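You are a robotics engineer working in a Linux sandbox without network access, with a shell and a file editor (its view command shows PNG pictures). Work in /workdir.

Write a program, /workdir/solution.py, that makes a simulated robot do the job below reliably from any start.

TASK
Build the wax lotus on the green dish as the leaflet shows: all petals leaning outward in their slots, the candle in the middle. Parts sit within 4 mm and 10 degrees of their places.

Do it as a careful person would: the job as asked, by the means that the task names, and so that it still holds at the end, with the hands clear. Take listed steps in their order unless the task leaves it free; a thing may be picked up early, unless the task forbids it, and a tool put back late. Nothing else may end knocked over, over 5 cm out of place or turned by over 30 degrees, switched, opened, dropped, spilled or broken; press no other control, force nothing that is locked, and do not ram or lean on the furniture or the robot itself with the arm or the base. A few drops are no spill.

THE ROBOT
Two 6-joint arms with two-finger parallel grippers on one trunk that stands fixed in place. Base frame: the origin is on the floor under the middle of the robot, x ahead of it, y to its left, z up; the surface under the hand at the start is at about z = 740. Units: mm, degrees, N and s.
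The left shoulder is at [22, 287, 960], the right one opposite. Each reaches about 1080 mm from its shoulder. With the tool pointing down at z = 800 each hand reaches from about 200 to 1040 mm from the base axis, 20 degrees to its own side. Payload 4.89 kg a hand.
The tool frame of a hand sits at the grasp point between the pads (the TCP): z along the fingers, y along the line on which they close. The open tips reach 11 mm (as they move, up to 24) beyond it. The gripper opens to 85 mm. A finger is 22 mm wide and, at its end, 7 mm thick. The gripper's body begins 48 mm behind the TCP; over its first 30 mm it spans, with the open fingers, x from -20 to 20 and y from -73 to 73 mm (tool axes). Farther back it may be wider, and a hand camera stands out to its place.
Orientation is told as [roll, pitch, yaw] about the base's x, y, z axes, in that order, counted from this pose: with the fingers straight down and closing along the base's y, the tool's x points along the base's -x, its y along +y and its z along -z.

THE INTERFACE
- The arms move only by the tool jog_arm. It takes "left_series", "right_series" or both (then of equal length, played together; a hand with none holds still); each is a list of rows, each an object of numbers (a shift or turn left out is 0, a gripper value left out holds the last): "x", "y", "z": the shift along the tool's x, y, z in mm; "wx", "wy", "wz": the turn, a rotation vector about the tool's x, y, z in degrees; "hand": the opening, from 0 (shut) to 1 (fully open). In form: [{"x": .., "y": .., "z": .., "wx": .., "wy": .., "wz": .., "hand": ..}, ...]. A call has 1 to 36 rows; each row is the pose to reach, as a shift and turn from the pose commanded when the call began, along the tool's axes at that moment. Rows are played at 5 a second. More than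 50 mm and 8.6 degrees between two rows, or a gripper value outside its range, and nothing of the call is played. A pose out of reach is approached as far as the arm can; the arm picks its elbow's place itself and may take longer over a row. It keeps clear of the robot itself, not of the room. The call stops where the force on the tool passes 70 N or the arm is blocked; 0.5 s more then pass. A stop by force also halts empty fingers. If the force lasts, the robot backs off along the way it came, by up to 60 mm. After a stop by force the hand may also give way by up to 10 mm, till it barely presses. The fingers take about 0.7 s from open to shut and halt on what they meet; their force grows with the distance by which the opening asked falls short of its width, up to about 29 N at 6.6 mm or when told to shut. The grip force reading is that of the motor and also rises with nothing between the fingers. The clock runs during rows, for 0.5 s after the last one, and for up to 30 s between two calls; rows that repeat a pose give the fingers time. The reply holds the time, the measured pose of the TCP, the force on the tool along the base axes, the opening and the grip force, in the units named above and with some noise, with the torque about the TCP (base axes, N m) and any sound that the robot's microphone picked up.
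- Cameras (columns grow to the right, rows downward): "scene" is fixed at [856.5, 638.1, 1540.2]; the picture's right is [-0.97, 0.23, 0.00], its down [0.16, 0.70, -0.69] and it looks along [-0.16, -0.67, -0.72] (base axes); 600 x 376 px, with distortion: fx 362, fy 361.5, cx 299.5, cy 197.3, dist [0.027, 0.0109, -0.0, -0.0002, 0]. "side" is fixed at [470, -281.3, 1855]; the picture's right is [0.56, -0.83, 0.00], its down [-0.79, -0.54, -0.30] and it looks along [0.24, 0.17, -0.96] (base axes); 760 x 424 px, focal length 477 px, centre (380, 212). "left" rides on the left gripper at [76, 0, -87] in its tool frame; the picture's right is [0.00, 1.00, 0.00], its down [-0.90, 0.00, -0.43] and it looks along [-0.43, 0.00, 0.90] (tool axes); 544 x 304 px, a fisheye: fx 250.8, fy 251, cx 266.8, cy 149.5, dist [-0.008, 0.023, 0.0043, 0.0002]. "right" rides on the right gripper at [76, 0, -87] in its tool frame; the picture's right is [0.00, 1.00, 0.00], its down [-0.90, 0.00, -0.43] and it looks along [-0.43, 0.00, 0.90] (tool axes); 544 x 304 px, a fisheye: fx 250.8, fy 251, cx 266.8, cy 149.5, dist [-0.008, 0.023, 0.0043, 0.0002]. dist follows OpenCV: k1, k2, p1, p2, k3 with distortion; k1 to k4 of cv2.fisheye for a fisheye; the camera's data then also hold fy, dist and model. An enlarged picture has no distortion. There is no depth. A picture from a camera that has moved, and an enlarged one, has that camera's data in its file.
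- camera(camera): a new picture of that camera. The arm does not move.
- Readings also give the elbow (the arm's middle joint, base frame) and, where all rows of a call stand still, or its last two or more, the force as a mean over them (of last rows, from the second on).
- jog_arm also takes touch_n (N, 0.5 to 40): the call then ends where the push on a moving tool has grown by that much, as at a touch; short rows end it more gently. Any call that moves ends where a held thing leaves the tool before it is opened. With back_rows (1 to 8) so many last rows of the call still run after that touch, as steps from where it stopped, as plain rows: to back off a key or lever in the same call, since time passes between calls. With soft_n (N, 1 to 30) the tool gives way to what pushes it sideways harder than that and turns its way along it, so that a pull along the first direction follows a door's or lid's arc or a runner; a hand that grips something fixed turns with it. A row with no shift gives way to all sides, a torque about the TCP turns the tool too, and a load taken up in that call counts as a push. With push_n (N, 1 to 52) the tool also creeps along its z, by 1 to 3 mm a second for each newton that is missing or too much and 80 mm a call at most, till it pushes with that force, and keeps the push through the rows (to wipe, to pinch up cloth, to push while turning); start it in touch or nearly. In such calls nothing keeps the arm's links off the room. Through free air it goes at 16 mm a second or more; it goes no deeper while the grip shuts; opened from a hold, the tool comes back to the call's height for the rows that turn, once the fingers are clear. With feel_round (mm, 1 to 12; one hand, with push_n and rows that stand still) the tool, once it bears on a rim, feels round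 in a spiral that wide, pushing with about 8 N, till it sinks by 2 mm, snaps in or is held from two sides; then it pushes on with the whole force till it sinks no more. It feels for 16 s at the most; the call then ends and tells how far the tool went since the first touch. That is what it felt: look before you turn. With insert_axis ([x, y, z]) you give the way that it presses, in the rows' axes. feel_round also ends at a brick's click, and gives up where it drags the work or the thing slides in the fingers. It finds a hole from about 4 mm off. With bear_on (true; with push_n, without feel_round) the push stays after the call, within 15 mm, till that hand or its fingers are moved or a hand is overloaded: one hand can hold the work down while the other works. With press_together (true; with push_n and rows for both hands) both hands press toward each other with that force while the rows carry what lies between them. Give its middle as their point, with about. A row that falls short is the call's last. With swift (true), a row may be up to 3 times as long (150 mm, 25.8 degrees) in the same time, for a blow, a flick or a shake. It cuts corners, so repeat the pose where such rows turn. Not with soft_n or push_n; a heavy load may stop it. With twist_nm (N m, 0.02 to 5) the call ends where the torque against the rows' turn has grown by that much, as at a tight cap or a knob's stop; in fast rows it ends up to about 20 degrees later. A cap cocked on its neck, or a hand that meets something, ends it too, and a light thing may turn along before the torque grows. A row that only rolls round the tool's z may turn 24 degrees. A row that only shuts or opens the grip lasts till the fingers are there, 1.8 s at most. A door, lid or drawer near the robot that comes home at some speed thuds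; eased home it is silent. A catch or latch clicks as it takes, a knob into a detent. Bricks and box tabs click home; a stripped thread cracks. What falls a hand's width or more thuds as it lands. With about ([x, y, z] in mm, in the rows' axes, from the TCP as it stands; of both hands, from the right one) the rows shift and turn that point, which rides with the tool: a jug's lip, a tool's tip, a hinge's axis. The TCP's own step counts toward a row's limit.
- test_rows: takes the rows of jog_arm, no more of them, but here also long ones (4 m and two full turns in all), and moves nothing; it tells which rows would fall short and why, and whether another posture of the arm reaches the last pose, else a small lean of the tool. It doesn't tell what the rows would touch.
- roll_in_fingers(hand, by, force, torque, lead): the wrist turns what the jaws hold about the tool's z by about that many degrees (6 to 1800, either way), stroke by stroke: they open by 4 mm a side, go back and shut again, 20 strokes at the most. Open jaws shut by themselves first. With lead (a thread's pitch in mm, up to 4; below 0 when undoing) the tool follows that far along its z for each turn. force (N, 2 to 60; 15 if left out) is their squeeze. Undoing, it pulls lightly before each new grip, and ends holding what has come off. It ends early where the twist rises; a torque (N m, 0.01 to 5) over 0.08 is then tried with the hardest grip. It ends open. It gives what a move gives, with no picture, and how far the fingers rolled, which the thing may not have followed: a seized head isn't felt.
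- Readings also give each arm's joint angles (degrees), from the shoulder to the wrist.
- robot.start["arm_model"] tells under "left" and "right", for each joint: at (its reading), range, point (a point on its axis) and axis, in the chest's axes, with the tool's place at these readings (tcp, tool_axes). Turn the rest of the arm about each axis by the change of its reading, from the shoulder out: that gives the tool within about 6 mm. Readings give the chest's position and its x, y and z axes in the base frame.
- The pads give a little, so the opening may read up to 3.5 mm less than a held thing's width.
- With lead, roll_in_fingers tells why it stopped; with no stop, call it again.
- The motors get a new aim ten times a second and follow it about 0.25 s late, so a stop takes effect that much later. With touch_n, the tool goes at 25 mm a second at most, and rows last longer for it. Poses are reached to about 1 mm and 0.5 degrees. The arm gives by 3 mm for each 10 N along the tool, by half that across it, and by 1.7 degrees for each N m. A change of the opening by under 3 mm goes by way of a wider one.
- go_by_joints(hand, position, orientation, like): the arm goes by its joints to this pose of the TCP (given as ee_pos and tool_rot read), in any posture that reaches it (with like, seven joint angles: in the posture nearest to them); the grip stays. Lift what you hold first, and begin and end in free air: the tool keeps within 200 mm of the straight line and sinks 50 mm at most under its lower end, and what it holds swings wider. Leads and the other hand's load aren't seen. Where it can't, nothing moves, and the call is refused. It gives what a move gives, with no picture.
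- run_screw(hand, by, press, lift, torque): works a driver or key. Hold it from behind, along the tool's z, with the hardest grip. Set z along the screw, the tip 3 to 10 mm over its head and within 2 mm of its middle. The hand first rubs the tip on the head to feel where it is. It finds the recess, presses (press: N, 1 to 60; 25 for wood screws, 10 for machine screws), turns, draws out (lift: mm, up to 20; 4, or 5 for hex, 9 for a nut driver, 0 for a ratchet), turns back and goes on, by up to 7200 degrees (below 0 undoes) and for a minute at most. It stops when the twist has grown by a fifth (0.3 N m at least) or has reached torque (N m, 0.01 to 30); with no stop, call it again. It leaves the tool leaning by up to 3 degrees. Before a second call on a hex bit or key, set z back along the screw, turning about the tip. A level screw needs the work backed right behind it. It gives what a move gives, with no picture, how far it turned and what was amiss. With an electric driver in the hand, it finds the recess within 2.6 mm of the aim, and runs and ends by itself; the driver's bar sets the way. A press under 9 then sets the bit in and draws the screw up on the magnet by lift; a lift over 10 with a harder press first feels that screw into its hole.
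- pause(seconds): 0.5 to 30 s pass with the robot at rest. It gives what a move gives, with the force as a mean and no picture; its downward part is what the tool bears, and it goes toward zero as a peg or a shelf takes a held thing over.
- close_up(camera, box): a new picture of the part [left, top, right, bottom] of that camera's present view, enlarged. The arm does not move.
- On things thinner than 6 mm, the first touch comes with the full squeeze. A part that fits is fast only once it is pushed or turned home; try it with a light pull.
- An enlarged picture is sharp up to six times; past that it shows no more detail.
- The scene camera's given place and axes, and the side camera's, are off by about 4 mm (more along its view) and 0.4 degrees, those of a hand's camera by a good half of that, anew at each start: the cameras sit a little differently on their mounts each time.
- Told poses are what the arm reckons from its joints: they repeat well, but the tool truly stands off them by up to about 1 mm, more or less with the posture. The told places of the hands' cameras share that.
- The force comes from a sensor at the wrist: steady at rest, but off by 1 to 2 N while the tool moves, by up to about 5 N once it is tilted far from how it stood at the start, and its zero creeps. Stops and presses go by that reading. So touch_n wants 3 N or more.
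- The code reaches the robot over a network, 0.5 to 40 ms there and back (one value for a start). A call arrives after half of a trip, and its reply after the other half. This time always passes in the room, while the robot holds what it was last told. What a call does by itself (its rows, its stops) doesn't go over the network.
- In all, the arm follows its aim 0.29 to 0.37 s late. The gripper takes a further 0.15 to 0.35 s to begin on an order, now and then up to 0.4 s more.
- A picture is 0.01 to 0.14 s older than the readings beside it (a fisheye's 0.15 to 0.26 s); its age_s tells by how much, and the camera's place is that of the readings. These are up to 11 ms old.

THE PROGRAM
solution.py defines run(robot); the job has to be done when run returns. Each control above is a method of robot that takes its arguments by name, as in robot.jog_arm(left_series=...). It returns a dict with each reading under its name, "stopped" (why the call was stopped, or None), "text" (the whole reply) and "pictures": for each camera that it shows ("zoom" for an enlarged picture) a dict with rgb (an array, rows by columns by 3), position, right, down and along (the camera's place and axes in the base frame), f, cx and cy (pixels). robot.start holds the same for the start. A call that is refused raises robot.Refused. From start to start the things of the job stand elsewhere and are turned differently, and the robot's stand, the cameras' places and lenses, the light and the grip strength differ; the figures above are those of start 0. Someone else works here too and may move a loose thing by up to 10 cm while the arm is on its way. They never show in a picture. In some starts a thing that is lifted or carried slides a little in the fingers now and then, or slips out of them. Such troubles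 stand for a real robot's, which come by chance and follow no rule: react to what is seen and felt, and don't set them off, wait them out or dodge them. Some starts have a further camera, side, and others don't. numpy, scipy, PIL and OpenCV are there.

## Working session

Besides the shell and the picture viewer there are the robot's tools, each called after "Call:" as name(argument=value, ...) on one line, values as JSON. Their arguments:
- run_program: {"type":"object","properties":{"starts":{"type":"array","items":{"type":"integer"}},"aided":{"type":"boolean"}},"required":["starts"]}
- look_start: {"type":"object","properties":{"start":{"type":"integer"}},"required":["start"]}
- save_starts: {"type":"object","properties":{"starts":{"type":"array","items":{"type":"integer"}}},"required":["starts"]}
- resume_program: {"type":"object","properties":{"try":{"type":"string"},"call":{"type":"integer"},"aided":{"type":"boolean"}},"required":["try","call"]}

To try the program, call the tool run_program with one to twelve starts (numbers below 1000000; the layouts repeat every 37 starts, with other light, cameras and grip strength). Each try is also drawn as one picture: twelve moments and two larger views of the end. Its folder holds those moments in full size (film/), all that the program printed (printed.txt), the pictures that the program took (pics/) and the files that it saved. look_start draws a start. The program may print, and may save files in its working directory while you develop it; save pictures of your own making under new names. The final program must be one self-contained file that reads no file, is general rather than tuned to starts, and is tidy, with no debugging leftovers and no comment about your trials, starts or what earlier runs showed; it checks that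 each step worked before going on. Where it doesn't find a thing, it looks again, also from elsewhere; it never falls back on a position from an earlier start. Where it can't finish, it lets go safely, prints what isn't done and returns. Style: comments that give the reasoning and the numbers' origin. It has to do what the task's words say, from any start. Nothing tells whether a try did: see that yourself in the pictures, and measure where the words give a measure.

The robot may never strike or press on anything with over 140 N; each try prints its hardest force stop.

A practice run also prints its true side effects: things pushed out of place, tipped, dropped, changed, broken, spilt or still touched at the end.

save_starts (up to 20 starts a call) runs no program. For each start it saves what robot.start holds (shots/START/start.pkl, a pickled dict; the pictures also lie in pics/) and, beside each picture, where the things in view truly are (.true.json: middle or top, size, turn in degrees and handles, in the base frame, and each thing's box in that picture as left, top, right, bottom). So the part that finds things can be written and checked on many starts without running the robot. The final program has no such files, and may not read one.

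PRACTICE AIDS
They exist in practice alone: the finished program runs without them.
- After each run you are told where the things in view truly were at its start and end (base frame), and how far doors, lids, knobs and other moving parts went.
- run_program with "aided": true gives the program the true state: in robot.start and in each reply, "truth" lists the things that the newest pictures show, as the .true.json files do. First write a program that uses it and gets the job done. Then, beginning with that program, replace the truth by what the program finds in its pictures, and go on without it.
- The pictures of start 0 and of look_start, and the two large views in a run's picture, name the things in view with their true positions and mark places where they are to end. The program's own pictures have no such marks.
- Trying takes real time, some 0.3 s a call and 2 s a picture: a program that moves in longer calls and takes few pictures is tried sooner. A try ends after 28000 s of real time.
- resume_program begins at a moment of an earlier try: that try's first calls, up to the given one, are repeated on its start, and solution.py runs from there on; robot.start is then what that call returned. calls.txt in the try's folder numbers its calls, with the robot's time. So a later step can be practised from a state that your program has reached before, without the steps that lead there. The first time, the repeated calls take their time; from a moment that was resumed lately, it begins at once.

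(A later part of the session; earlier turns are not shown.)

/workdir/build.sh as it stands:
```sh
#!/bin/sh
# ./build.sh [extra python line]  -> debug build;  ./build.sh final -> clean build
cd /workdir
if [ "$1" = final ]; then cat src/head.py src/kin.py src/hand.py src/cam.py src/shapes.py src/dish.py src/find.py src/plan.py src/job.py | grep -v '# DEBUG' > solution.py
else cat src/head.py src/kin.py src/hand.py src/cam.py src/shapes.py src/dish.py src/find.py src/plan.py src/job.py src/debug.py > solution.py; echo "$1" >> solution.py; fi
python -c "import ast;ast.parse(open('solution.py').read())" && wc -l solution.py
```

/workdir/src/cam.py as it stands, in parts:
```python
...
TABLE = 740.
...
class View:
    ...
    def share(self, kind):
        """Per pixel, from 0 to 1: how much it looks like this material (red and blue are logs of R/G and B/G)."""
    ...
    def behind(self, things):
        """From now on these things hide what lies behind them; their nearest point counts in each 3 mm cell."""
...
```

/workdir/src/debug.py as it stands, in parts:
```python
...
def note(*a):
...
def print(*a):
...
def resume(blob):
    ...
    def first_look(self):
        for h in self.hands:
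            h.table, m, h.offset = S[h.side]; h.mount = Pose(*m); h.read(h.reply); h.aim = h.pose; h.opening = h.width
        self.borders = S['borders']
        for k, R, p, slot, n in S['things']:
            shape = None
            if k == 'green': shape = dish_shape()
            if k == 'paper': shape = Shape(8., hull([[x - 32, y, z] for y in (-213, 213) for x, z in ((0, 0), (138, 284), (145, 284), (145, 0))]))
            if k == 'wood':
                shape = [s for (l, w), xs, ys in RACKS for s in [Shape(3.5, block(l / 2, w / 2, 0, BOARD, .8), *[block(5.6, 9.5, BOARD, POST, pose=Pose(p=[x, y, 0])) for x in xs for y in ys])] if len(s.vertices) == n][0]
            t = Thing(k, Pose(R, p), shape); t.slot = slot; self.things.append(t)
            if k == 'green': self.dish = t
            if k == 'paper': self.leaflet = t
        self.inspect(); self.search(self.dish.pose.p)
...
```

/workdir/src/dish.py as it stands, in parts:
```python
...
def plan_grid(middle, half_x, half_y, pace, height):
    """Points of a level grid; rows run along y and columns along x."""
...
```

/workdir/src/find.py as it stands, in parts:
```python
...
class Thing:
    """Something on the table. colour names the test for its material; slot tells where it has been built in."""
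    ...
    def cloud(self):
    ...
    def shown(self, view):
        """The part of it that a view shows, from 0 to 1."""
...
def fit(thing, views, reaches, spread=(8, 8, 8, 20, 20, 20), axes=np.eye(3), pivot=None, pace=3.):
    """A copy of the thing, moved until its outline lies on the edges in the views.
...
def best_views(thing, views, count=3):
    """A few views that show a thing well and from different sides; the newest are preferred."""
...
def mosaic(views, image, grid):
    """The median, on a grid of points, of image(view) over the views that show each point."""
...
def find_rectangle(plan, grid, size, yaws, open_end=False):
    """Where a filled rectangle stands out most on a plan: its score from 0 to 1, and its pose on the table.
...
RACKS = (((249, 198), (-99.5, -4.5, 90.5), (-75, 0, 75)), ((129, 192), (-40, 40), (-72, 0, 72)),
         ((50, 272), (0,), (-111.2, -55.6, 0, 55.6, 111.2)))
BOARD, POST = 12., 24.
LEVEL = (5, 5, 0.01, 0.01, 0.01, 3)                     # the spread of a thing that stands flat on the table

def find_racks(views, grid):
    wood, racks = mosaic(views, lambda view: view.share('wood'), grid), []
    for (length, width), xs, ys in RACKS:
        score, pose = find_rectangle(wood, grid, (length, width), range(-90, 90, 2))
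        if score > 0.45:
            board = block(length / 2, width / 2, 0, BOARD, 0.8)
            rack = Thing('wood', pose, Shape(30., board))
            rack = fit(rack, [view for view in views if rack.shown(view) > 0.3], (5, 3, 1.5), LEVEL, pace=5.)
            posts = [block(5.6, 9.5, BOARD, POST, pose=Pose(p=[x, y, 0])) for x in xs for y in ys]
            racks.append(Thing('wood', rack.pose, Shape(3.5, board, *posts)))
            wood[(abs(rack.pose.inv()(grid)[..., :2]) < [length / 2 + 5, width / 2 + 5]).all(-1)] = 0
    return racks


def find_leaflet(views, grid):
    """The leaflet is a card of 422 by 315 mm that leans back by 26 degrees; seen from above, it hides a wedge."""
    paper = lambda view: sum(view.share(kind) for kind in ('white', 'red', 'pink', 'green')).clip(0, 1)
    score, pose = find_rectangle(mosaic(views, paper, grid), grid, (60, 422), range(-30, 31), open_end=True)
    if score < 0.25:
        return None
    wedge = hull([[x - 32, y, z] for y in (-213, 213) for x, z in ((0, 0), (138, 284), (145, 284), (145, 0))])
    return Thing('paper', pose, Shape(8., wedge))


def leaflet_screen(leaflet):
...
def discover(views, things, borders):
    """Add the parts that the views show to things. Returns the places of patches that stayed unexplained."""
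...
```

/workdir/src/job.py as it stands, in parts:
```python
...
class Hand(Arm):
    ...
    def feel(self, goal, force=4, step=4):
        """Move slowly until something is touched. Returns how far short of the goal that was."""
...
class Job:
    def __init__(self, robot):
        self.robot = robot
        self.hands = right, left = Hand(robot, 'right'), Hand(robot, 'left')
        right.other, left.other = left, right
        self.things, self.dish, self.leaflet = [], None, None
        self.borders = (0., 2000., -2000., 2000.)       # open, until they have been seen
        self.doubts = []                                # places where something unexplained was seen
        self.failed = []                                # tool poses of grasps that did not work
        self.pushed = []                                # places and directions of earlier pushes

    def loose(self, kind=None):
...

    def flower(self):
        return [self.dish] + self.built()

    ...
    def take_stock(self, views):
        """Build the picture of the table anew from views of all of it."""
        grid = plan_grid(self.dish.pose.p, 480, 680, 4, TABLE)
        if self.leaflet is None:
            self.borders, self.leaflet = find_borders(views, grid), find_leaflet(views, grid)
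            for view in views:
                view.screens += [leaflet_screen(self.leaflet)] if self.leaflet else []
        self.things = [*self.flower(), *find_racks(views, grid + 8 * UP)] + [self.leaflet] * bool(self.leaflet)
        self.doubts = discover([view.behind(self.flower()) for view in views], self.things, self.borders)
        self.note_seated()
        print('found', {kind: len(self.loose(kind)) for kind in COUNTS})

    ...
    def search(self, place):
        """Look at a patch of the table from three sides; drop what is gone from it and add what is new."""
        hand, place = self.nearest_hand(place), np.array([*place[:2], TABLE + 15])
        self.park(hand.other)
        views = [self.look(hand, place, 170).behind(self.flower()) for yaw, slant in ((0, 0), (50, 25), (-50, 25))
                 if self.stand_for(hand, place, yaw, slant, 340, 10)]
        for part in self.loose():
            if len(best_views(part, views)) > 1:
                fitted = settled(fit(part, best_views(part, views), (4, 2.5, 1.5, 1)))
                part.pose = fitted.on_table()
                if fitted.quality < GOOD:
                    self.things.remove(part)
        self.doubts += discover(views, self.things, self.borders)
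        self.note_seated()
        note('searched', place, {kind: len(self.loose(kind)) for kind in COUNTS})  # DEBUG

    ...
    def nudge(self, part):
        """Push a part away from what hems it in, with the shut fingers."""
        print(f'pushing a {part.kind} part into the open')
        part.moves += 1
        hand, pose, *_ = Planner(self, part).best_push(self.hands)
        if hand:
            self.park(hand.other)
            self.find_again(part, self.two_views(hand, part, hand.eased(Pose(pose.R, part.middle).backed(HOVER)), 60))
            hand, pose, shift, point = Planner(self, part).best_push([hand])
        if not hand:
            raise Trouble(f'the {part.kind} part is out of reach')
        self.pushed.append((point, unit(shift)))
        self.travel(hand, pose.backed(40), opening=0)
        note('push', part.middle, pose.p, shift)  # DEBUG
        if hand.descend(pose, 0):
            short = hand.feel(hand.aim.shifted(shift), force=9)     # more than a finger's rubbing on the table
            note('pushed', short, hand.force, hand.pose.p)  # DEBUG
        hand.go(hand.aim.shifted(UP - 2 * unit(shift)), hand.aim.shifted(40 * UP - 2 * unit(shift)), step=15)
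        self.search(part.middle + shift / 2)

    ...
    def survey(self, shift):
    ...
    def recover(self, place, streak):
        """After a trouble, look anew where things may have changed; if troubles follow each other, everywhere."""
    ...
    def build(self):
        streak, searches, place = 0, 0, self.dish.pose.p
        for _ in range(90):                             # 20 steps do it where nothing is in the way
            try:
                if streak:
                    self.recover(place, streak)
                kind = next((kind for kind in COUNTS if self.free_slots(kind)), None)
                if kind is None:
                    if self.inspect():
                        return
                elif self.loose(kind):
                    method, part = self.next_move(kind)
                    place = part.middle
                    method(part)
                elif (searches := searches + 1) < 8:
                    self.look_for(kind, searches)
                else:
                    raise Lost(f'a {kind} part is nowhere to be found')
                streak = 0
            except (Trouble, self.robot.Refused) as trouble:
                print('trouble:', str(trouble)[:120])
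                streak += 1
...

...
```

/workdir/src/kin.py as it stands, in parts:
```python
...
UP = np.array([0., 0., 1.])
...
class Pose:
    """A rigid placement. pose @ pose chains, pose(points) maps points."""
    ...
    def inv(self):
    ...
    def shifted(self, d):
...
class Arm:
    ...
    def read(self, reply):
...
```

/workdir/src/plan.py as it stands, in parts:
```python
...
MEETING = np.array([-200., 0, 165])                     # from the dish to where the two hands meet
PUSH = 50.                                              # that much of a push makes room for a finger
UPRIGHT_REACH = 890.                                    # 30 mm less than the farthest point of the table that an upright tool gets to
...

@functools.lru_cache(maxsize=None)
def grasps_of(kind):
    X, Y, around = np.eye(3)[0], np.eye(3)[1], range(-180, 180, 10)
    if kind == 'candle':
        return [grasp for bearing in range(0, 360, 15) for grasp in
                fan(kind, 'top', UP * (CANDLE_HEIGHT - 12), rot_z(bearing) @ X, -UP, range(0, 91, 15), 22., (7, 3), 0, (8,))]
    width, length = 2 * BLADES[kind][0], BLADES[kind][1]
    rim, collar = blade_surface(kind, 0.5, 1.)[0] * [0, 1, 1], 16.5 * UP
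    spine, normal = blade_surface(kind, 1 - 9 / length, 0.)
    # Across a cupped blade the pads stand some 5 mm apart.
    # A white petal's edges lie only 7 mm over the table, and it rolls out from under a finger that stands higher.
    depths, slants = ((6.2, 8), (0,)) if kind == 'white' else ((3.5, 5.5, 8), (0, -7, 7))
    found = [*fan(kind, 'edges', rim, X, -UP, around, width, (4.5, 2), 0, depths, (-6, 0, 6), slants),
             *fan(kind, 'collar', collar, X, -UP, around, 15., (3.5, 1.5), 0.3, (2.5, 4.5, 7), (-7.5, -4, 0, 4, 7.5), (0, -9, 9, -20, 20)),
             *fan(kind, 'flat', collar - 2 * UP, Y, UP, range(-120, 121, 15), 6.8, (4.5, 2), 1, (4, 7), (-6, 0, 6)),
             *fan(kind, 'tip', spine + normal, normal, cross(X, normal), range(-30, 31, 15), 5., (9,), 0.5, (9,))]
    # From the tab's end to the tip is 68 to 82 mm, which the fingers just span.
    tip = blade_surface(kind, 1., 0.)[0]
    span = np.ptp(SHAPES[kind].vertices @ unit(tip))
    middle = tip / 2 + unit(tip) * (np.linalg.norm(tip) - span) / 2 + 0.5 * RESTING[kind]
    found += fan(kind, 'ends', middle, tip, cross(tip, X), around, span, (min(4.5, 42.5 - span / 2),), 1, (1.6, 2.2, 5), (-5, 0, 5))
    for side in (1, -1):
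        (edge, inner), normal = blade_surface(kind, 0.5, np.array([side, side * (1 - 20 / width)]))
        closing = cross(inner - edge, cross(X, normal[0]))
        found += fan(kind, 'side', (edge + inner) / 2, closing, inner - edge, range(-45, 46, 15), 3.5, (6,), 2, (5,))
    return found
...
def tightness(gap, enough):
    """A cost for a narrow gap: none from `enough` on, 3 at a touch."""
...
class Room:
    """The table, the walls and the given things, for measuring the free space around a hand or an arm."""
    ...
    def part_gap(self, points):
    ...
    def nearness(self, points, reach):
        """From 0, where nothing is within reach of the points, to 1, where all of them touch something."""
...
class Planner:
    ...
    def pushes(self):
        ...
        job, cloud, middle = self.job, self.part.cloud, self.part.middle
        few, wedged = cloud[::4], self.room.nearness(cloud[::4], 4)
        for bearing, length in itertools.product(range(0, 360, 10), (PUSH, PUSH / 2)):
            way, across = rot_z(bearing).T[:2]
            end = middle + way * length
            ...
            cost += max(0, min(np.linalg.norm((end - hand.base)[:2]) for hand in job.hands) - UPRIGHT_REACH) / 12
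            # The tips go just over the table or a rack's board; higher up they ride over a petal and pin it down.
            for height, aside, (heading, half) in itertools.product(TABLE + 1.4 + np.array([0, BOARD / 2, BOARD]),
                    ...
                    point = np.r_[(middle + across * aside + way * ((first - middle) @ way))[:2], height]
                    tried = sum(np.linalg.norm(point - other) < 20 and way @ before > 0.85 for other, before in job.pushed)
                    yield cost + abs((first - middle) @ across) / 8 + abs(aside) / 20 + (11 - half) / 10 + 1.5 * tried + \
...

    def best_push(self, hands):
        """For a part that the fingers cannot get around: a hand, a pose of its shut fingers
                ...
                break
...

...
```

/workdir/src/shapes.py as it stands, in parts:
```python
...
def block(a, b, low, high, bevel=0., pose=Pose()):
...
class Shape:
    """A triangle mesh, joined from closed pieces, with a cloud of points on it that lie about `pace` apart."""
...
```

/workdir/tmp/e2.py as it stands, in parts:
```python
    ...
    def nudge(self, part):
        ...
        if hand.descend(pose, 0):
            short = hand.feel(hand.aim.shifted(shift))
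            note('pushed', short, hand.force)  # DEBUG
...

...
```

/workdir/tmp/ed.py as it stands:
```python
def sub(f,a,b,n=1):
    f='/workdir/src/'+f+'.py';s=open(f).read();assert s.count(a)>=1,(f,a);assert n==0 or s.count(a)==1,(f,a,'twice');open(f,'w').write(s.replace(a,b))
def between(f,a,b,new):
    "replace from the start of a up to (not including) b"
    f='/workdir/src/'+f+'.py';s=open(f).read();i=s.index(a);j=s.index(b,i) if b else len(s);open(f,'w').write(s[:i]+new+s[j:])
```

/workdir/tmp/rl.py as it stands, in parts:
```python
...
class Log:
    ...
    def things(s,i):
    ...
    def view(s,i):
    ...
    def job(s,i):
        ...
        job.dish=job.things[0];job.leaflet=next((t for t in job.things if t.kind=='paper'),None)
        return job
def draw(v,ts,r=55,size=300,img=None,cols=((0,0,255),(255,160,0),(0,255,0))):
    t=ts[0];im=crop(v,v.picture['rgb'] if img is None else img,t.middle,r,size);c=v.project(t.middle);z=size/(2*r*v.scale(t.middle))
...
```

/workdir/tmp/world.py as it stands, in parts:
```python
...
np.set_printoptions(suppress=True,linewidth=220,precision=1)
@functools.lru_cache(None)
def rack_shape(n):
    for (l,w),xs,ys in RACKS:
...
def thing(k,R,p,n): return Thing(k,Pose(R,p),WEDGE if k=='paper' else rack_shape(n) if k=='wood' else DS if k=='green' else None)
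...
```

```bash
cd /workdir/tmp; cat > e10.py <<'E'
from ed import *
sub('plan','''PUSH = 50.                                              # that much of a push makes room for a finger''',
'''PUSH = 40.                                              # that much of a push makes room for a finger''')
sub('plan','''        few, wedged = cloud[::4], self.room.nearness(cloud[::4], 4)
''','''        few, wedged = cloud[::4], self.room.nearness(cloud[::4], 4)
        strays = [rack.pose.p - job.rack_places[rack.shape.size] for rack in job.racks() if Room([rack], job.borders).part_gap(few) < 30]
''')
sub('plan','''            # The tips go just over''','''            # It may take a rack along, too light to be felt, and that has to stay within the task's 50 mm.
            cost += sum(max(0, np.linalg.norm(stray + way * length) - max(42, np.linalg.norm(stray))) for stray in strays)
            # The tips go just over''')
between('plan','''                    tried = sum(''','    def best_push','''                    tried = sum((np.linalg.norm(point - other) < 20) * (1.5 * (way @ before > 0.85) + (abs(height - other[2]) < 1))
                                for other, before in job.pushed)
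                    risk = abs((first - middle) @ across) / 8 + abs(aside) / 20 + (11 - half) / 10 + tried + \\
                        max(0, height - self.part.lowest) / 8 + tightness(ahead[:, 2].max() - height - 2.5, 6)
                    yield cost + risk, point, way, bearing + heading, length

''')
sub('job','''            short = hand.feel(hand.aim.shifted(shift), force=9)     # more than a finger's rubbing on the table''','''            short = hand.feel(hand.aim.shifted(shift))''')
sub('job','''        self.pushed = [] ''','''        self.rack_places, self.outdated = {}, False     # where the racks stood at first; whether one has moved since the last survey
        self.pushed = [] ''')
sub('job','''    def flower(self):''','''    def racks(self):
        return [thing for thing in self.things if thing.kind == 'wood']

    def flower(self):''')
sub('job','''        self.doubts = discover([view.behind''','''        self.rack_places, self.outdated = {rack.shape.size: rack.pose.p for rack in self.racks()} | self.rack_places, False
        self.doubts = discover([view.behind''')
sub('job','''        for part in self.loose():
            if len(best_views(part, views)) > 1:''','''        for rack in self.racks():
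            showing = [view for view in (view.behind(self.loose()) for view in views) if rack.shown(view) > 0.3]
            fitted = showing and fit(rack, showing, (5, 3, 1.5), LEVEL, pace=5.)
            if fitted and fitted.quality > 0.3:         # it rates over 0.5 if it is there, and under 0.2 if not
                rack.pose = fitted.pose
            elif fitted:
                note('rack moved', fitted.quality, len(showing))  # DEBUG
                self.outdated = True
        for part in self.loose():
            if len(best_views(part, views)) > 1:''')
sub('job','''                    self.recover(place, streak)
''','''                    self.recover(place, streak)
                if self.outdated:
                    self.survey(0)
''')
E
python e10.py; cd ..; sed -n 1,75p src/shapes.py; python -V
```

```text
# ---------------------------------------------------------------- the things' shapes
# All sizes were measured in close pictures. A petal's frame: the origin is under its tab,
# x runs across the blade, y the way that it leans and z up the tab.
# Per kind of blade: half width, length of the spine, the spine's lean at the foot, its bend up to the tip.
BLADES = {'red': (25., 69.3, 48.3, 20.), 'pink': (22., 61.8, 32.5, 6.8), 'white': (16., 50.3, 19.5, -11.)}
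CANDLE_RADIUS, CANDLE_HEIGHT = 11., 86.


def hull(vertices, pose=Pose()):
    """A convex piece: its vertices, and its triangles wound anticlockwise from outside."""
    vertices = pose(vertices)
    solid = ConvexHull(vertices)
    faces = solid.simplices.copy()
    a, b, c = (vertices[faces[:, k]] for k in range(3))
    inward = (np.cross(b - a, c - a) * solid.equations[:, :3]).sum(1) < 0
    faces[inward] = faces[inward, ::-1]
    return vertices, faces


def block(a, b, low, high, bevel=0., pose=Pose()):
    return hull([[sx * (a - bevel * (k != 0)), sy * (b - bevel * (k != 1)), z + sz * bevel * (k != 2)]
                 for sx in (1, -1) for sy in (1, -1) for z, sz in ((low, 1), (high, -1))
                 for k in range(3 if bevel else 1)], pose)


def lathe(*profile):
    return hull([rot_z(bearing) @ [radius, 0, z] for radius, z in profile for bearing in range(0, 360, 12)])


def blade_surface(kind, s, u):
    """Points in the middle of a blade, at s (0 foot, 1 tip) and u (-1 to 1 across), and the spine's normal.

    The spine is an arc, the half width a power of a sine, and the blade is cupped by 0.31 of that."""
    width, length, lean, bend = BLADES[kind]
    s, u = np.broadcast_arrays(np.asarray(s, float), u)
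    chord, slope = np.radians(lean + bend * s / 2), np.radians(lean + bend * s)
    along = length * s * np.sinc(bend * s / 360)
    normal = np.stack([0 * s, -np.cos(slope), np.sin(slope)], -1)
    end = np.where(s < 0.5, 5.1, 0.9)
    half = end + (width - end) * abs(np.sin(np.pi * s)) ** 0.82
    spine = np.stack([half * u, 0.6 + along * np.sin(chord), 17.7 + along * np.cos(chord)], -1)
    return spine + (0.31 * half * u * u)[..., None] * normal, normal


def blade(kind):
    s = np.array([0, .07, .14, .22, .3, .38, .46, .54, .62, .7, .78, .85, .91, .96, 1])
    middle, normal = blade_surface(kind, s[:, None], np.linspace(-1, 1, 7))
    rings = np.concatenate([middle + normal, (middle - normal)[:, ::-1]], 1)        # 2 mm thick
    index = np.arange(rings.size // 3).reshape(len(s), 14)
    after = np.roll(index, -1, 1)
    quads = np.concatenate([np.stack([index[:-1], after[:-1], after[1:], index[1:]], -1).reshape(-1, 4),
                            [[j, 13 - j, 12 - j, j + 1] for j in range(6)],
                            [index[-1, [j, j + 1, 12 - j, 13 - j]] for j in range(6)]])
    return rings.reshape(-1, 3), np.concatenate([quads[:, [0, 1, 2]], quads[:, [0, 2, 3]]])


class Shape:
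    """A triangle mesh, joined from closed pieces, with a cloud of points on it that lie about `pace` apart."""

    def __init__(self, pace, *pieces):
        self.vertices = np.concatenate([v for v, _ in pieces])
        firsts = np.cumsum([0] + [len(v) for v, _ in pieces])
        self.faces = np.concatenate([f + first for (_, f), first in zip(pieces, firsts)])
        sides = np.sort(self.faces[:, [0, 1, 1, 2, 2, 0]].reshape(-1, 2), 1)
        order = np.lexsort(sides.T)
        self.edges, self.beside = sides[order[::2]], order.reshape(-1, 2) // 3
        corners = self.vertices[self.faces]
        normals = np.cross(corners[:, 1] - corners[:, 0], corners[:, 2] - corners[:, 0])
        normals /= np.linalg.norm(normals, axis=1)[:, None] + 1e-9
        creases = self.edges[np.prod(normals[self.beside], 1).sum(1) < 0.8]
        points = [np.linspace(a, b, int(2 * np.linalg.norm(a - b) / pace) + 2) for a, b in self.vertices[creases]]
        for triangle in corners:
            n = int(1.5 * np.ptp(triangle, axis=0).max() / pace) + 2
Python 3.13.15
```

```bash
cd /workdir/tmp; cat > e11.py <<'E'
from ed import *
between('find','def find_racks(views, grid):','def find_leaflet','''@functools.lru_cache(maxsize=None)
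def rack_shape(size, xs, ys):
    posts = [block(5.6, 9.5, BOARD, POST, pose=Pose(p=[x, y, 0])) for x in xs for y in ys]
    return Shape(3.5, block(size[0] / 2, size[1] / 2, 0, BOARD, 0.8), *posts)


def fit_rack(rack, views):
    """The rack, fitted to the views that show a good deal of it; None if there are none."""
    views = [view for view in views if rack.shown(view) > 0.3]
    return fit(rack, views, (5, 3, 1.5), LEVEL, pace=5.) if views else None


def find_racks(views, grid):
    wood, racks = mosaic(views, lambda view: view.share('wood'), grid), []
    for size, xs, ys in RACKS:
        score, pose = find_rectangle(wood, grid, size, range(-90, 90, 2))
        if score > 0.45:
            rack = Thing('wood', pose, rack_shape(size, xs, ys))
            rack.pose = (fit_rack(rack, views) or rack).pose
            racks.append(rack)
            wood[(abs(rack.pose.inv()(grid)[..., :2]) < np.array(size) / 2 + 5).all(-1)] = 0
    return racks


''')
sub('plan','job.rack_places[rack.shape.size]','job.rack_places[rack.shape]')
sub('job','{rack.shape.size: rack.pose.p','{rack.shape: rack.pose.p')
between('job','''            showing = [view for view in (view.behind''','''            if fitted and fitted.quality > 0.3''','''            fitted = fit_rack(rack, [view.behind(self.loose()) for view in views])
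''')
sub('job',"fitted.quality, len(showing))","fitted.quality, len(fitted.views))")
between('debug',"                shape = [s for (l, w)","            t = Thing(k","""                shape = [s for r in RACKS for s in [rack_shape(*r)] if len(s.vertices) == n][0]; self.rack_places[shape] = p
""")
s=open('world.py').read()
i=s.index('@functools.lru_cache(None)\ndef rack_shape');j=s.index('WEDGE=')
s=s[:i]+"def rack_of(n): return [s for r in RACKS for s in [rack_shape(*r)] if len(s.vertices)==n][0]\n"+s[j:].replace('rack_shape(n)','rack_of(n)')
s=s.replace("    return job\n","    job.rack_places={r.shape:r.pose.p for r in job.racks()}\n    return job\n")
open('world.py','w').write(s)
s=open('rl.py').read().replace("        return job\n","        job.rack_places={r.shape:r.pose.p for r in job.racks()}\n        return job\n");open('rl.py','w').write(s)
E
python e11.py; cd ..; cat > tmp/rk2.py <<'E'
from rl import *
for run in ('018_start17','018_start4','018_start1','018_start19','018_start0','017_start14'):
    L=Log(run);ts=L.things(22) if 22 in L.raw else L.things(21)
    vs=[L.view(k) for k in [*range(5,11),*range(16,22)]]
    for v in vs: v.screens+=[leaflet_screen(t) for t in ts if t.kind=='paper']
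    rs=find_racks(vs,plan_grid(ts[0].pose.p,480,680,4,TABLE)+8*UP)
    print(run,[(r.pose.p[:2],[o.pose.p[:2]-r.pose.p[:2] for o in ts if o.shape is r.shape]) for r in rs])
E
python tmp/rk2.py; python tmp/pushes.py
```

```text
018_start17 [(array([788.6, 217.7]), [array([0., 0.])]), (array([ 729. , -273.3]), [array([ 0., -0.])]), (array([ 876.2, -208.7]), [array([-0.,  0.])])]
018_start4 [(array([620.5, 225.3]), [array([-0., -0.])]), (array([ 555. , -300.7]), [array([-0. ,  0.1])]), (array([ 747.6, -301. ]), [array([ 0. , -0.1])])]
018_start1 [(array([770.9, 225.3]), [array([-0., -0.])]), (array([ 705.9, -300.1]), [array([-0.,  0.])]), (array([ 862. , -280.2]), [array([-0.,  0.])])]
018_start19 [(array([770.5, 225.6]), [array([-0., -0.])]), (array([ 698.1, -334.1]), [array([ 0., -0.])]), (array([ 860.6, -280.5]), [array([-0.1,  0.2])])]
018_start0 [(array([770.8, 174.4]), []), (array([ 705.7, -350. ]), []), (array([ 855.2, -337.1]), [])]
017_start14 [(array([688.3, 253.7]), [array([0., 0.])]), (array([ 606. , -249.7]), [array([ 0.1, -0. ])]), (array([ 760.8, -230.3]), [array([-0. , -0.1])])]
017_start17 85 red [887.7 246.6 759.3] ('left', array([861.7, 228.6, 753.4]), array([45.1, 16.4,  0. ]), 0) 3.6
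017_start17 218 white [924.5  34.4 744.4] ('left', array([927.8,  50.7, 741.4]), array([-30.9, -36.8,   0. ]), 7) 5.3
017_start17 536 white [920.8  19.  744. ] ('left', array([930.6,  -8. , 741.4]), array([-16.4,  45.1,   0. ]), 15) 4.4
017_start4 82 red [532.4 316.2 758.3] ('left', array([539. , 301.4, 753.4]), array([-9.7, 55.1,  0. ]), 0) 7.1
017_start4 232 white [ 784.6 -172.9  745.4] ('left', array([ 788.6, -207.3,  741.4]), array([ 0., 48.,  0.]), 15) 1.0
017_start4 251 white [ 784.5 -157.8  744.3] ('left', array([ 788.5, -192. ,  741.4]), array([ 0., 46.,  0.]), 13) 1.3
017_start19 158 pink [1019.3 -257.1  748.4] ('right', array([ 998.4, -261.6,  741.4]), array([27.6, -4.9,  0. ]), 24) 25.8
017_start5 94 red [773.5 122.2 758.7] ('left', array([760.3, 121.6, 753.4]), array([44.4, 37.3,  0. ]), 0) 8.1
016_start0 94 red [669.1 257.1 758.1] ('right', array([690.4, 273.1, 753.4]), array([-47.3,  -8.3,   0. ]), 12) 14.8
016_start1 533 white [ 898.1 -323.2  746.4] ('right', array([ 904.1, -358.3,  741.4]), array([ 8.3, 47.3,  0. ]), 0) 7.7
016_start17 83 red [887.5 247.4 759.3] ('left', array([861.8, 229.5, 753.4]), array([45.1, 16.4,  0. ]), 0) 3.5
016_start19 151 pink [1019.1 -256.9  748.5] ('right', array([ 998.3, -261.4,  741.4]), array([27.6, -4.9,  0. ]), 24) 27.5
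016_start19 202 white [ 921.6 -182.8  744.1] ('right', array([ 917.6, -168.8,  741.4]), array([ -0., -46.,   0.]), 0) 0.7
```

```bash
cd /workdir/tmp; cat > e12.py <<'E'
from ed import *
between('job','''            if fitted and fitted.quality > 0.3''','''        for part in self.loose():
            if len(best_views''','''            if fitted and len(fitted.views) == 3:
                note('rack', fitted.quality, fitted.pose.p - rack.pose.p)  # DEBUG
                self.outdated |= fitted.quality < 0.3   # it rates over 0.5 if it is about there, and under 0.2 if not
                rack.pose = fitted.pose
''')
E
python e12.py; cd ..; ./build.sh
```

```text
2296 solution.py
```

Call:
run_program(starts=[7,8,10,11,12,13,15,18], aided=true)

```text
start 7: the program ran to its end; ended at 1579 s after 745 calls; force stops 0; side effects: none; picture: runs/019_start7/film.png
truly, at the start (base frame, mm): large red petal middle [919.0, -13.0, 742.0], turned -94.0 degrees; large red petal middle [700.0, 200.0, 777.0], turned -90.0 degrees; large red petal middle [786.0, 399.0, 748.0], turned 164.0 degrees; large red petal middle [517.0, 244.0, 742.0], turned 48.0 degrees; large red petal middle [540.0, 110.0, 742.0], turned 51.0 degrees; large red petal middle [707.0, 359.0, 748.0], turned 170.0 degrees; large red petal middle [695.0, 132.0, 742.0], turned -86.0 degrees; large red petal middle [974.0, 391.0, 742.0], turned -51.0 degrees; medium pink petal middle [572.0, -204.0, 742.0], turned -69.0 degrees; medium pink petal middle [658.0, -280.0, 759.0], turned -94.0 degrees; medium pink petal middle [523.0, -359.0, 742.0], turned 160.0 degrees; medium pink petal middle [825.0, 133.0, 742.0], turned -86.0 degrees; medium pink petal middle [695.0,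 -458.0, 742.0], turned -138.0 degrees; medium pink petal middle [594.0, -26.0, 742.0], turned -13.0 degrees; small white petal middle [972.0, -321.0, 743.0], turned -22.0 degrees; small white petal middle [911.0, -263.0, 743.0], turned -10.0 degrees
truly, at the end (base frame, mm): large red petal middle [828.0, -28.0, 779.0], turned -113.0 degrees; large red petal middle [718.0, 84.0, 779.0], turned 22.0 degrees; large red petal middle [717.0, -73.0, 779.0], turned 157.0 degrees; large red petal middle [782.0, -73.0, 779.0], turned -158.0 degrees; large red petal middle [672.0, -27.0, 779.0], turned 112.0 degrees; large red petal middle [672.0, 38.0, 779.0], turned 67.0 degrees; large red petal middle [829.0, 37.0, 779.0], turned -68.0 degrees; large red petal middle [783.0, 84.0, 779.0], turned -23.0 degrees; medium pink petal middle [750.0, -53.0, 795.0], turned 180.0 degrees; medium pink petal middle [801.0, -24.0, 795.0], turned -120.0 degrees; medium pink petal middle [750.0, 64.0, 795.0], turned 0.0 degrees; medium pink petal middle [801.0, 34.0, 795.0], turned -60.0 degrees; medium pink petal middle [699.0, -24.0, 795.0], turned 120.0 degrees; medium pink petal middle [700.0, 35.0, 795.0], turned 60.0 degrees; small white petal middle [760.0, 36.0, 803.0], turned -18.0 degrees; small white petal middle [760.0, -25.0, 803.0], turned -162.0 degrees
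the lotus is built
built 20 real 2433 cpu 278 MB 377

start 8: the program ran to its end; ended at 1642 s after 758 calls; force stops 0; side effects: none; picture: runs/019_start8/film.png
truly, at the start (base frame, mm): large red petal middle [683.0, 355.0, 742.0], turned 18.0 degrees; large red petal middle [502.0, 50.0, 742.0], turned 152.0 degrees; large red petal middle [686.0, 65.0, 743.0], turned -87.0 degrees; large red petal middle [841.0, -19.0, 742.0], turned 26.0 degrees; large red petal middle [865.0, 118.0, 743.0], turned 0.0 degrees; large red petal middle [914.0, 329.0, 742.0], turned 100.0 degrees; large red petal middle [1004.0, 195.0, 742.0], turned -90.0 degrees; large red petal middle [561.0, -132.0, 742.0], turned -146.0 degrees; medium pink petal middle [676.0, -225.0, 742.0], turned -80.0 degrees; medium pink petal middle [722.0, -449.0, 744.0], turned -60.0 degrees; medium pink petal middle [706.0, -316.0, 748.0], turned 64.0 degrees; medium pink petal middle [603.0, -303.0, 750.0], turned -89.0 degrees; medium pink petal middle [540.0, -214.0, 742.0], turned 9.0 degrees; medium pink petal middle [998.0, -418.0, 742.0], turned -153.0 degrees; small white petal middle [776.0, -558.0, 743.0], turned -122.0 degrees; small white petal middle [547.0, 0.0, 743.0], turned 66.0 degrees
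truly, at the end (base frame, mm): large red petal middle [668.0, -173.0, 779.0], turned 157.0 degrees; large red petal middle [733.0, -173.0, 779.0], turned -158.0 degrees; large red petal middle [668.0, -17.0, 779.0], turned 22.0 degrees; large red petal middle [622.0, -127.0, 779.0], turned 112.0 degrees; large red petal middle [622.0, -63.0, 779.0], turned 67.0 degrees; large red petal middle [779.0, -128.0, 779.0], turned -113.0 degrees; large red petal middle [733.0, -17.0, 779.0], turned -23.0 degrees; large red petal middle [779.0, -62.0, 779.0], turned -68.0 degrees; medium pink petal middle [701.0, -36.0, 795.0], turned 0.0 degrees; medium pink petal middle [751.0, -124.0, 795.0], turned -120.0 degrees; medium pink petal middle [700.0, -154.0, 795.0], turned 180.0 degrees; medium pink petal middle [650.0, -124.0, 795.0], turned 120.0 degrees; medium pink petal middle [751.0, -66.0, 795.0], turned -60.0 degrees; medium pink petal middle [650.0, -66.0, 795.0], turned 60.0 degrees; small white petal middle [710.0, -64.0, 803.0], turned -18.0 degrees; small white petal middle [675.0, -76.0, 803.0], turned 54.0 degrees
the lotus is built
built 20 real 2434 cpu 286 MB 381

start 10: the program ran to its end; ended at 1909 s after 891 calls; force stops 0; side effects: none; picture: runs/019_start10/film.png
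truly, at the start (base frame, mm): large red petal middle [633.0, 268.0, 743.0], turned -1.0 degrees; large red petal middle [576.0, 111.0, 742.0], turned 90.0 degrees; large red petal middle [795.0, 350.0, 777.0], turned -90.0 degrees; large red petal middle [686.0, 372.0, 748.0], turned -159.0 degrees; large red petal middle [795.0, 200.0, 777.0], turned -90.0 degrees; large red petal middle [884.0, 97.0, 742.0], turned 113.0 degrees; large red petal middle [970.0, 306.0, 742.0], turned 13.0 degrees; large red petal middle [806.0, 483.0, 742.0], turned -50.0 degrees; medium pink petal middle [677.0, -169.0, 755.0], turned 0.0 degrees; medium pink petal middle [613.0, -86.0, 742.0], turned -128.0 degrees; medium pink petal middle [500.0, -314.0, 742.0], turned 103.0 degrees; medium pink petal middle [784.0, -233.0, 744.0], turned 172.0 degrees; medium pink petal middle [759.0, -297.0, 750.0], turned 100.0 degrees; medium pink petal middle [613.0, -361.0, 742.0], turned 3.0 degrees; small white petal middle [627.0, 65.0, 743.0], turned 17.0 degrees; small white petal middle [931.0, -337.0, 743.0], turned 128.0 degrees
truly, at the end (base frame, mm): large red petal middle [829.0, -28.0, 779.0], turned -113.0 degrees; large red petal middle [718.0, -73.0, 779.0], turned 157.0 degrees; large red petal middle [783.0, -74.0, 779.0], turned -158.0 degrees; large red petal middle [672.0, 38.0, 779.0], turned 67.0 degrees; large red petal middle [718.0, 83.0, 779.0], turned 22.0 degrees; large red petal middle [829.0, 37.0, 779.0], turned -68.0 degrees; large red petal middle [783.0, 83.0, 779.0], turned -23.0 degrees; large red petal middle [672.0, -27.0, 779.0], turned 112.0 degrees; medium pink petal middle [801.0, 34.0, 795.0], turned -60.0 degrees; medium pink petal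 middle [801.0, -24.0, 795.0], turned -120.0 degrees; medium pink petal middle [700.0, 34.0, 795.0], turned 60.0 degrees; medium pink petal middle [750.0, -54.0, 795.0], turned 180.0 degrees; medium pink petal middle [751.0, 63.0, 795.0], turned 0.0 degrees; medium pink petal middle [700.0, -24.0, 795.0], turned 120.0 degrees; small white petal middle [760.0, 35.0, 803.0], turned -18.0 degrees; small white petal middle [725.0, 24.0, 803.0], turned 54.0 degrees
the lotus is built
built 20 real 2807 cpu 299 MB 384

start 11: the program ran to its end; ended at 1861 s after 883 calls; force stops 0; side effects: none; picture: runs/019_start11/film.png
truly, at the start (base frame, mm): large red petal middle [523.0, 116.0, 742.0], turned 99.0 degrees; large red petal middle [761.0, 181.0, 751.0], turned -60.0 degrees; large red petal middle [694.0, 476.0, 742.0], turned 96.0 degrees; large red petal middle [1055.0, 270.0, 742.0], turned -73.0 degrees; large red petal middle [903.0, 196.0, 743.0], turned -31.0 degrees; large red petal middle [971.0, 456.0, 742.0], turned 3.0 degrees; large red petal middle [890.0, 275.0, 777.0], turned -90.0 degrees; large red petal middle [534.0, 246.0, 742.0], turned -58.0 degrees; medium pink petal middle [537.0, -183.0, 742.0], turned -132.0 degrees; medium pink petal middle [563.0, -238.0, 742.0], turned -58.0 degrees; medium pink petal middle [677.0, -446.0, 742.0], turned -173.0 degrees; medium pink petal middle [946.0, -344.0, 742.0], turned -92.0 degrees; medium pink petal middle [761.0, -435.0, 742.0], turned 17.0 degrees; medium pink petal middle [768.0, -329.0, 756.0], turned -68.0 degrees; small white petal middle [902.0, 61.0, 743.0], turned 164.0 degrees; small white petal middle [781.0, -130.0, 743.0], turned -113.0 degrees
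truly, at the end (base frame, mm): large red petal middle [672.0, -28.0, 779.0], turned 112.0 degrees; large red petal middle [829.0, 38.0, 779.0], turned -68.0 degrees; large red petal middle [783.0, 83.0, 779.0], turned -23.0 degrees; large red petal middle [672.0, 37.0, 779.0], turned 67.0 degrees; large red petal middle [718.0, 83.0, 779.0], turned 22.0 degrees; large red petal middle [829.0, -28.0, 779.0], turned -113.0 degrees; large red petal middle [783.0, -74.0, 779.0], turned -158.0 degrees; large red petal middle [718.0, -73.0, 779.0], turned 157.0 degrees; medium pink petal middle [801.0, 34.0, 795.0], turned -60.0 degrees; medium pink petal middle [750.0, -54.0, 795.0], turned 180.0 degrees; medium pink petal middle [700.0, -25.0, 795.0], turned 120.0 degrees; medium pink petal middle [750.0, 63.0, 795.0], turned 0.0 degrees; medium pink petal middle [700.0, 34.0, 795.0], turned 60.0 degrees; medium pink petal middle [801.0, -24.0, 795.0], turned -120.0 degrees; small white petal middle [761.0, 35.0, 803.0], turned -18.0 degrees; small white petal middle [725.0, -14.0, 803.0], turned 126.0 degrees
the lotus is built
built 20 real 2680 cpu 271 MB 370

start 12: the program ran to its end; ended at 1657 s after 755 calls; force stops 0; side effects: none; picture: runs/019_start12/film.png
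truly, at the start (base frame, mm): large red petal middle [648.0, 14.0, 742.0], turned -28.0 degrees; large red petal middle [836.0, 440.0, 742.0], turned 42.0 degrees; large red petal middle [657.0, 383.0, 742.0], turned 69.0 degrees; large red petal middle [613.0, 125.0, 742.0], turned 95.0 degrees; large red petal middle [750.0, 131.0, 749.0], turned 22.0 degrees; large red petal middle [947.0, 323.0, 748.0], turned 141.0 degrees; large red petal middle [604.0, 245.0, 742.0], turned 122.0 degrees; large red petal middle [931.0, 97.0, 748.0], turned 1.0 degrees; medium pink petal middle [760.0, -285.0, 756.0], turned -62.0 degrees; medium pink petal middle [640.0, -128.0, 742.0], turned 156.0 degrees; medium pink petal middle [591.0, -394.0, 742.0], turned 93.0 degrees; medium pink petal middle [842.0, -450.0, 742.0], turned -26.0 degrees; medium pink petal middle [817.0, -256.0, 748.0], turned 71.0 degrees; medium pink petal middle [1093.0, -428.0, 742.0], turned -101.0 degrees; small white petal middle [1007.0, -345.0, 743.0], turned -144.0 degrees; small white petal middle [959.0, -450.0, 743.0], turned 175.0 degrees
truly, at the end (base frame, mm): large red petal middle [833.0, 33.0, 779.0], turned -23.0 degrees; large red petal middle [879.0, -13.0, 779.0], turned -68.0 degrees; large red petal middle [768.0, 33.0, 779.0], turned 22.0 degrees; large red petal middle [833.0, -124.0, 779.0], turned -158.0 degrees; large red petal middle [722.0, -12.0, 779.0], turned 67.0 degrees; large red petal middle [768.0, -124.0, 779.0], turned 157.0 degrees; large red petal middle [879.0, -78.0, 779.0], turned -113.0 degrees; large red petal middle [722.0, -78.0, 779.0], turned 112.0 degrees; medium pink petal middle [750.0, -16.0, 795.0], turned 60.0 degrees; medium pink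 petal middle [851.0, -16.0, 795.0], turned -60.0 degrees; medium pink petal middle [800.0, -104.0, 795.0], turned 180.0 degrees; medium pink petal middle [851.0, -74.0, 795.0], turned -120.0 degrees; medium pink petal middle [750.0, -75.0, 795.0], turned 120.0 degrees; medium pink petal middle [800.0, 13.0, 795.0], turned 0.0 degrees; small white petal middle [833.0, -45.0, 803.0], turned -90.0 degrees; small white petal middle [776.0, -64.0, 803.0], turned 126.0 degrees
the lotus is built
built 20 real 2440 cpu 290 MB 376

start 13: the program ran to its end; ended at 1915 s after 879 calls; force stops 0; side effects: none; picture: runs/019_start13/film.png
truly, at the start (base frame, mm): large red petal middle [898.0, 0.0, 742.0], turned -139.0 degrees; large red petal middle [541.0, -7.0, 742.0], turned 147.0 degrees; large red petal middle [1041.0, 358.0, 742.0], turned 100.0 degrees; large red petal middle [764.0, 326.0, 777.0], turned -88.0 degrees; large red petal middle [693.0, 179.0, 742.0], turned 13.0 degrees; large red petal middle [563.0, 102.0, 742.0], turned 101.0 degrees; large red petal middle [758.0, 435.0, 743.0], turned 93.0 degrees; large red petal middle [787.0, 155.0, 742.0], turned -98.0 degrees; medium pink petal middle [633.0, -49.0, 742.0], turned -165.0 degrees; medium pink petal middle [567.0, -375.0, 742.0], turned -92.0 degrees; medium pink petal middle [993.0, -422.0, 742.0], turned -81.0 degrees; medium pink petal middle [508.0, -256.0, 742.0], turned 73.0 degrees; medium pink petal middle [762.0, -149.0, 746.0], turned 39.0 degrees; medium pink petal middle [655.0, -414.0, 742.0], turned -162.0 degrees; small white petal middle [873.0, -401.0, 744.0], turned -81.0 degrees; small white petal middle [593.0, -178.0, 743.0], turned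 -174.0 degrees
truly, at the end (base frame, mm): large red petal middle [829.0, 38.0, 779.0], turned -67.0 degrees; large red petal middle [783.0, -73.0, 779.0], turned -157.0 degrees; large red petal middle [783.0, 83.0, 779.0], turned -22.0 degrees; large red petal middle [672.0, 37.0, 779.0], turned 68.0 degrees; large red petal middle [672.0, -27.0, 779.0], turned 113.0 degrees; large red petal middle [718.0, -74.0, 779.0], turned 158.0 degrees; large red petal middle [829.0, -27.0, 779.0], turned -112.0 degrees; large red petal middle [719.0, 84.0, 780.0], turned 22.0 degrees; medium pink petal middle [751.0, -54.0, 795.0], turned -180.0 degrees; medium pink petal middle [801.0, -25.0, 795.0], turned -120.0 degrees; medium pink petal middle [700.0, -25.0, 795.0], turned 120.0 degrees; medium pink petal middle [700.0, 34.0, 795.0], turned 60.0 degrees; medium pink petal middle [801.0, 34.0, 795.0], turned -60.0 degrees; medium pink petal middle [750.0, 63.0, 795.0], turned 0.0 degrees; small white petal middle [761.0, -26.0, 803.0], turned -162.0 degrees; small white petal middle [760.0, 35.0, 803.0], turned -18.0 degrees
the lotus is built
built 20 real 2791 cpu 328 MB 377

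start 15: the program ran to its end; ended at 1625 s after 748 calls; force stops 0; side effects: none; picture: runs/019_start15/film.png
truly, at the start (base frame, mm): large red petal middle [557.0, 40.0, 742.0], turned 102.0 degrees; large red petal middle [970.0, 294.0, 742.0], turned 172.0 degrees; large red petal middle [788.0, 346.0, 749.0], turned 173.0 degrees; large red petal middle [652.0, 446.0, 742.0], turned 102.0 degrees; large red petal middle [716.0, 180.0, 754.0], turned -8.0 degrees; large red petal middle [832.0, 101.0, 742.0], turned 141.0 degrees; large red petal middle [846.0, 464.0, 742.0], turned 25.0 degrees; large red petal middle [527.0, 141.0, 742.0], turned -28.0 degrees; medium pink petal middle [848.0, 32.0, 742.0], turned -16.0 degrees; medium pink petal middle [476.0, -278.0, 742.0], turned 91.0 degrees; medium pink petal middle [555.0, -53.0, 742.0], turned -118.0 degrees; medium pink petal middle [726.0, -289.0, 748.0], turned 5.0 degrees; medium pink petal middle [915.0, -253.0, 742.0], turned -96.0 degrees; medium pink petal middle [909.0, -341.0, 742.0], turned 73.0 degrees; small white petal middle [752.0, -210.0, 743.0], turned 153.0 degrees; small white petal middle [786.0, -424.0, 743.0], turned -124.0 degrees
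truly, at the end (base frame, mm): large red petal middle [779.0, 37.0, 779.0], turned -68.0 degrees; large red petal middle [668.0, -73.0, 779.0], turned 157.0 degrees; large red petal middle [733.0, 83.0, 779.0], turned -23.0 degrees; large red petal middle [622.0, 37.0, 779.0], turned 67.0 degrees; large red petal middle [622.0, -28.0, 779.0], turned 112.0 degrees; large red petal middle [668.0, 83.0, 779.0], turned 22.0 degrees; large red petal middle [779.0, -28.0, 779.0], turned -113.0 degrees; large red petal middle [733.0, -74.0, 779.0], turned -158.0 degrees; medium pink petal middle [751.0, 34.0, 795.0], turned -60.0 degrees; medium pink petal middle [650.0, 34.0, 795.0], turned 60.0 degrees; medium pink petal middle [650.0, -24.0, 795.0], turned 120.0 degrees; medium pink petal middle [700.0, -54.0, 795.0], turned 180.0 degrees; medium pink petal middle [701.0, 63.0, 795.0], turned 0.0 degrees; medium pink petal middle [751.0, -25.0, 795.0], turned -120.0 degrees; small white petal middle [733.0, 5.0, 803.0], turned -90.0 degrees; small white petal middle [710.0, 35.0, 803.0], turned -18.0 degrees
the lotus is built
built 20 real 2488 cpu 265 MB 382

start 18: the program ran to its end; ended at 1605 s after 751 calls; force stops 0; side effects: none; picture: runs/019_start18/film.png
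truly, at the start (base frame, mm): large red petal middle [671.0, 426.0, 742.0], turned 150.0 degrees; large red petal middle [491.0, 193.0, 742.0], turned -12.0 degrees; large red petal middle [504.0, -14.0, 742.0], turned 162.0 degrees; large red petal middle [832.0, 30.0, 742.0], turned 118.0 degrees; large red petal middle [622.0, 303.0, 748.0], turned 172.0 degrees; large red petal middle [950.0, 295.0, 742.0], turned 29.0 degrees; large red petal middle [845.0, 214.0, 749.0], turned 118.0 degrees; large red petal middle [857.0, 135.0, 743.0], turned -6.0 degrees; medium pink petal middle [536.0, -417.0, 742.0], turned -34.0 degrees; medium pink petal middle [553.0, -230.0, 748.0], turned -107.0 degrees; medium pink petal middle [608.0, -347.0, 756.0], turned 154.0 degrees; medium pink petal middle [726.0, -232.0, 744.0], turned 6.0 degrees; medium pink petal middle [867.0, -508.0, 742.0], turned -161.0 degrees; medium pink petal middle [586.0, -132.0, 742.0], turned -50.0 degrees; small white petal middle [701.0, 64.0, 743.0], turned -100.0 degrees; small white petal middle [703.0, -455.0, 743.0], turned 170.0 degrees
truly, at the end (base frame, mm): large red petal middle [622.0, -12.0, 779.0], turned 67.0 degrees; large red petal middle [622.0, -78.0, 779.0], turned 112.0 degrees; large red petal middle [668.0, 33.0, 779.0], turned 22.0 degrees; large red petal middle [779.0, -12.0, 779.0], turned -68.0 degrees; large red petal middle [733.0, -124.0, 779.0], turned -158.0 degrees; large red petal middle [733.0, 33.0, 779.0], turned -23.0 degrees; large red petal middle [668.0, -123.0, 779.0], turned 157.0 degrees; large red petal middle [779.0, -78.0, 779.0], turned -113.0 degrees; medium pink petal middle [751.0, -16.0, 795.0], turned -60.0 degrees; medium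 pink petal middle [751.0, -74.0, 795.0], turned -120.0 degrees; medium pink petal middle [650.0, -16.0, 795.0], turned 60.0 degrees; medium pink petal middle [701.0, -104.0, 795.0], turned 180.0 degrees; medium pink petal middle [650.0, -74.0, 795.0], turned 120.0 degrees; medium pink petal middle [701.0, 13.0, 795.0], turned 0.0 degrees; small white petal middle [710.0, -15.0, 803.0], turned -18.0 degrees; small white petal middle [675.0, -64.0, 803.0], turned 126.0 degrees
the lotus is built
built 20 real 2399 cpu 259 MB 381
```

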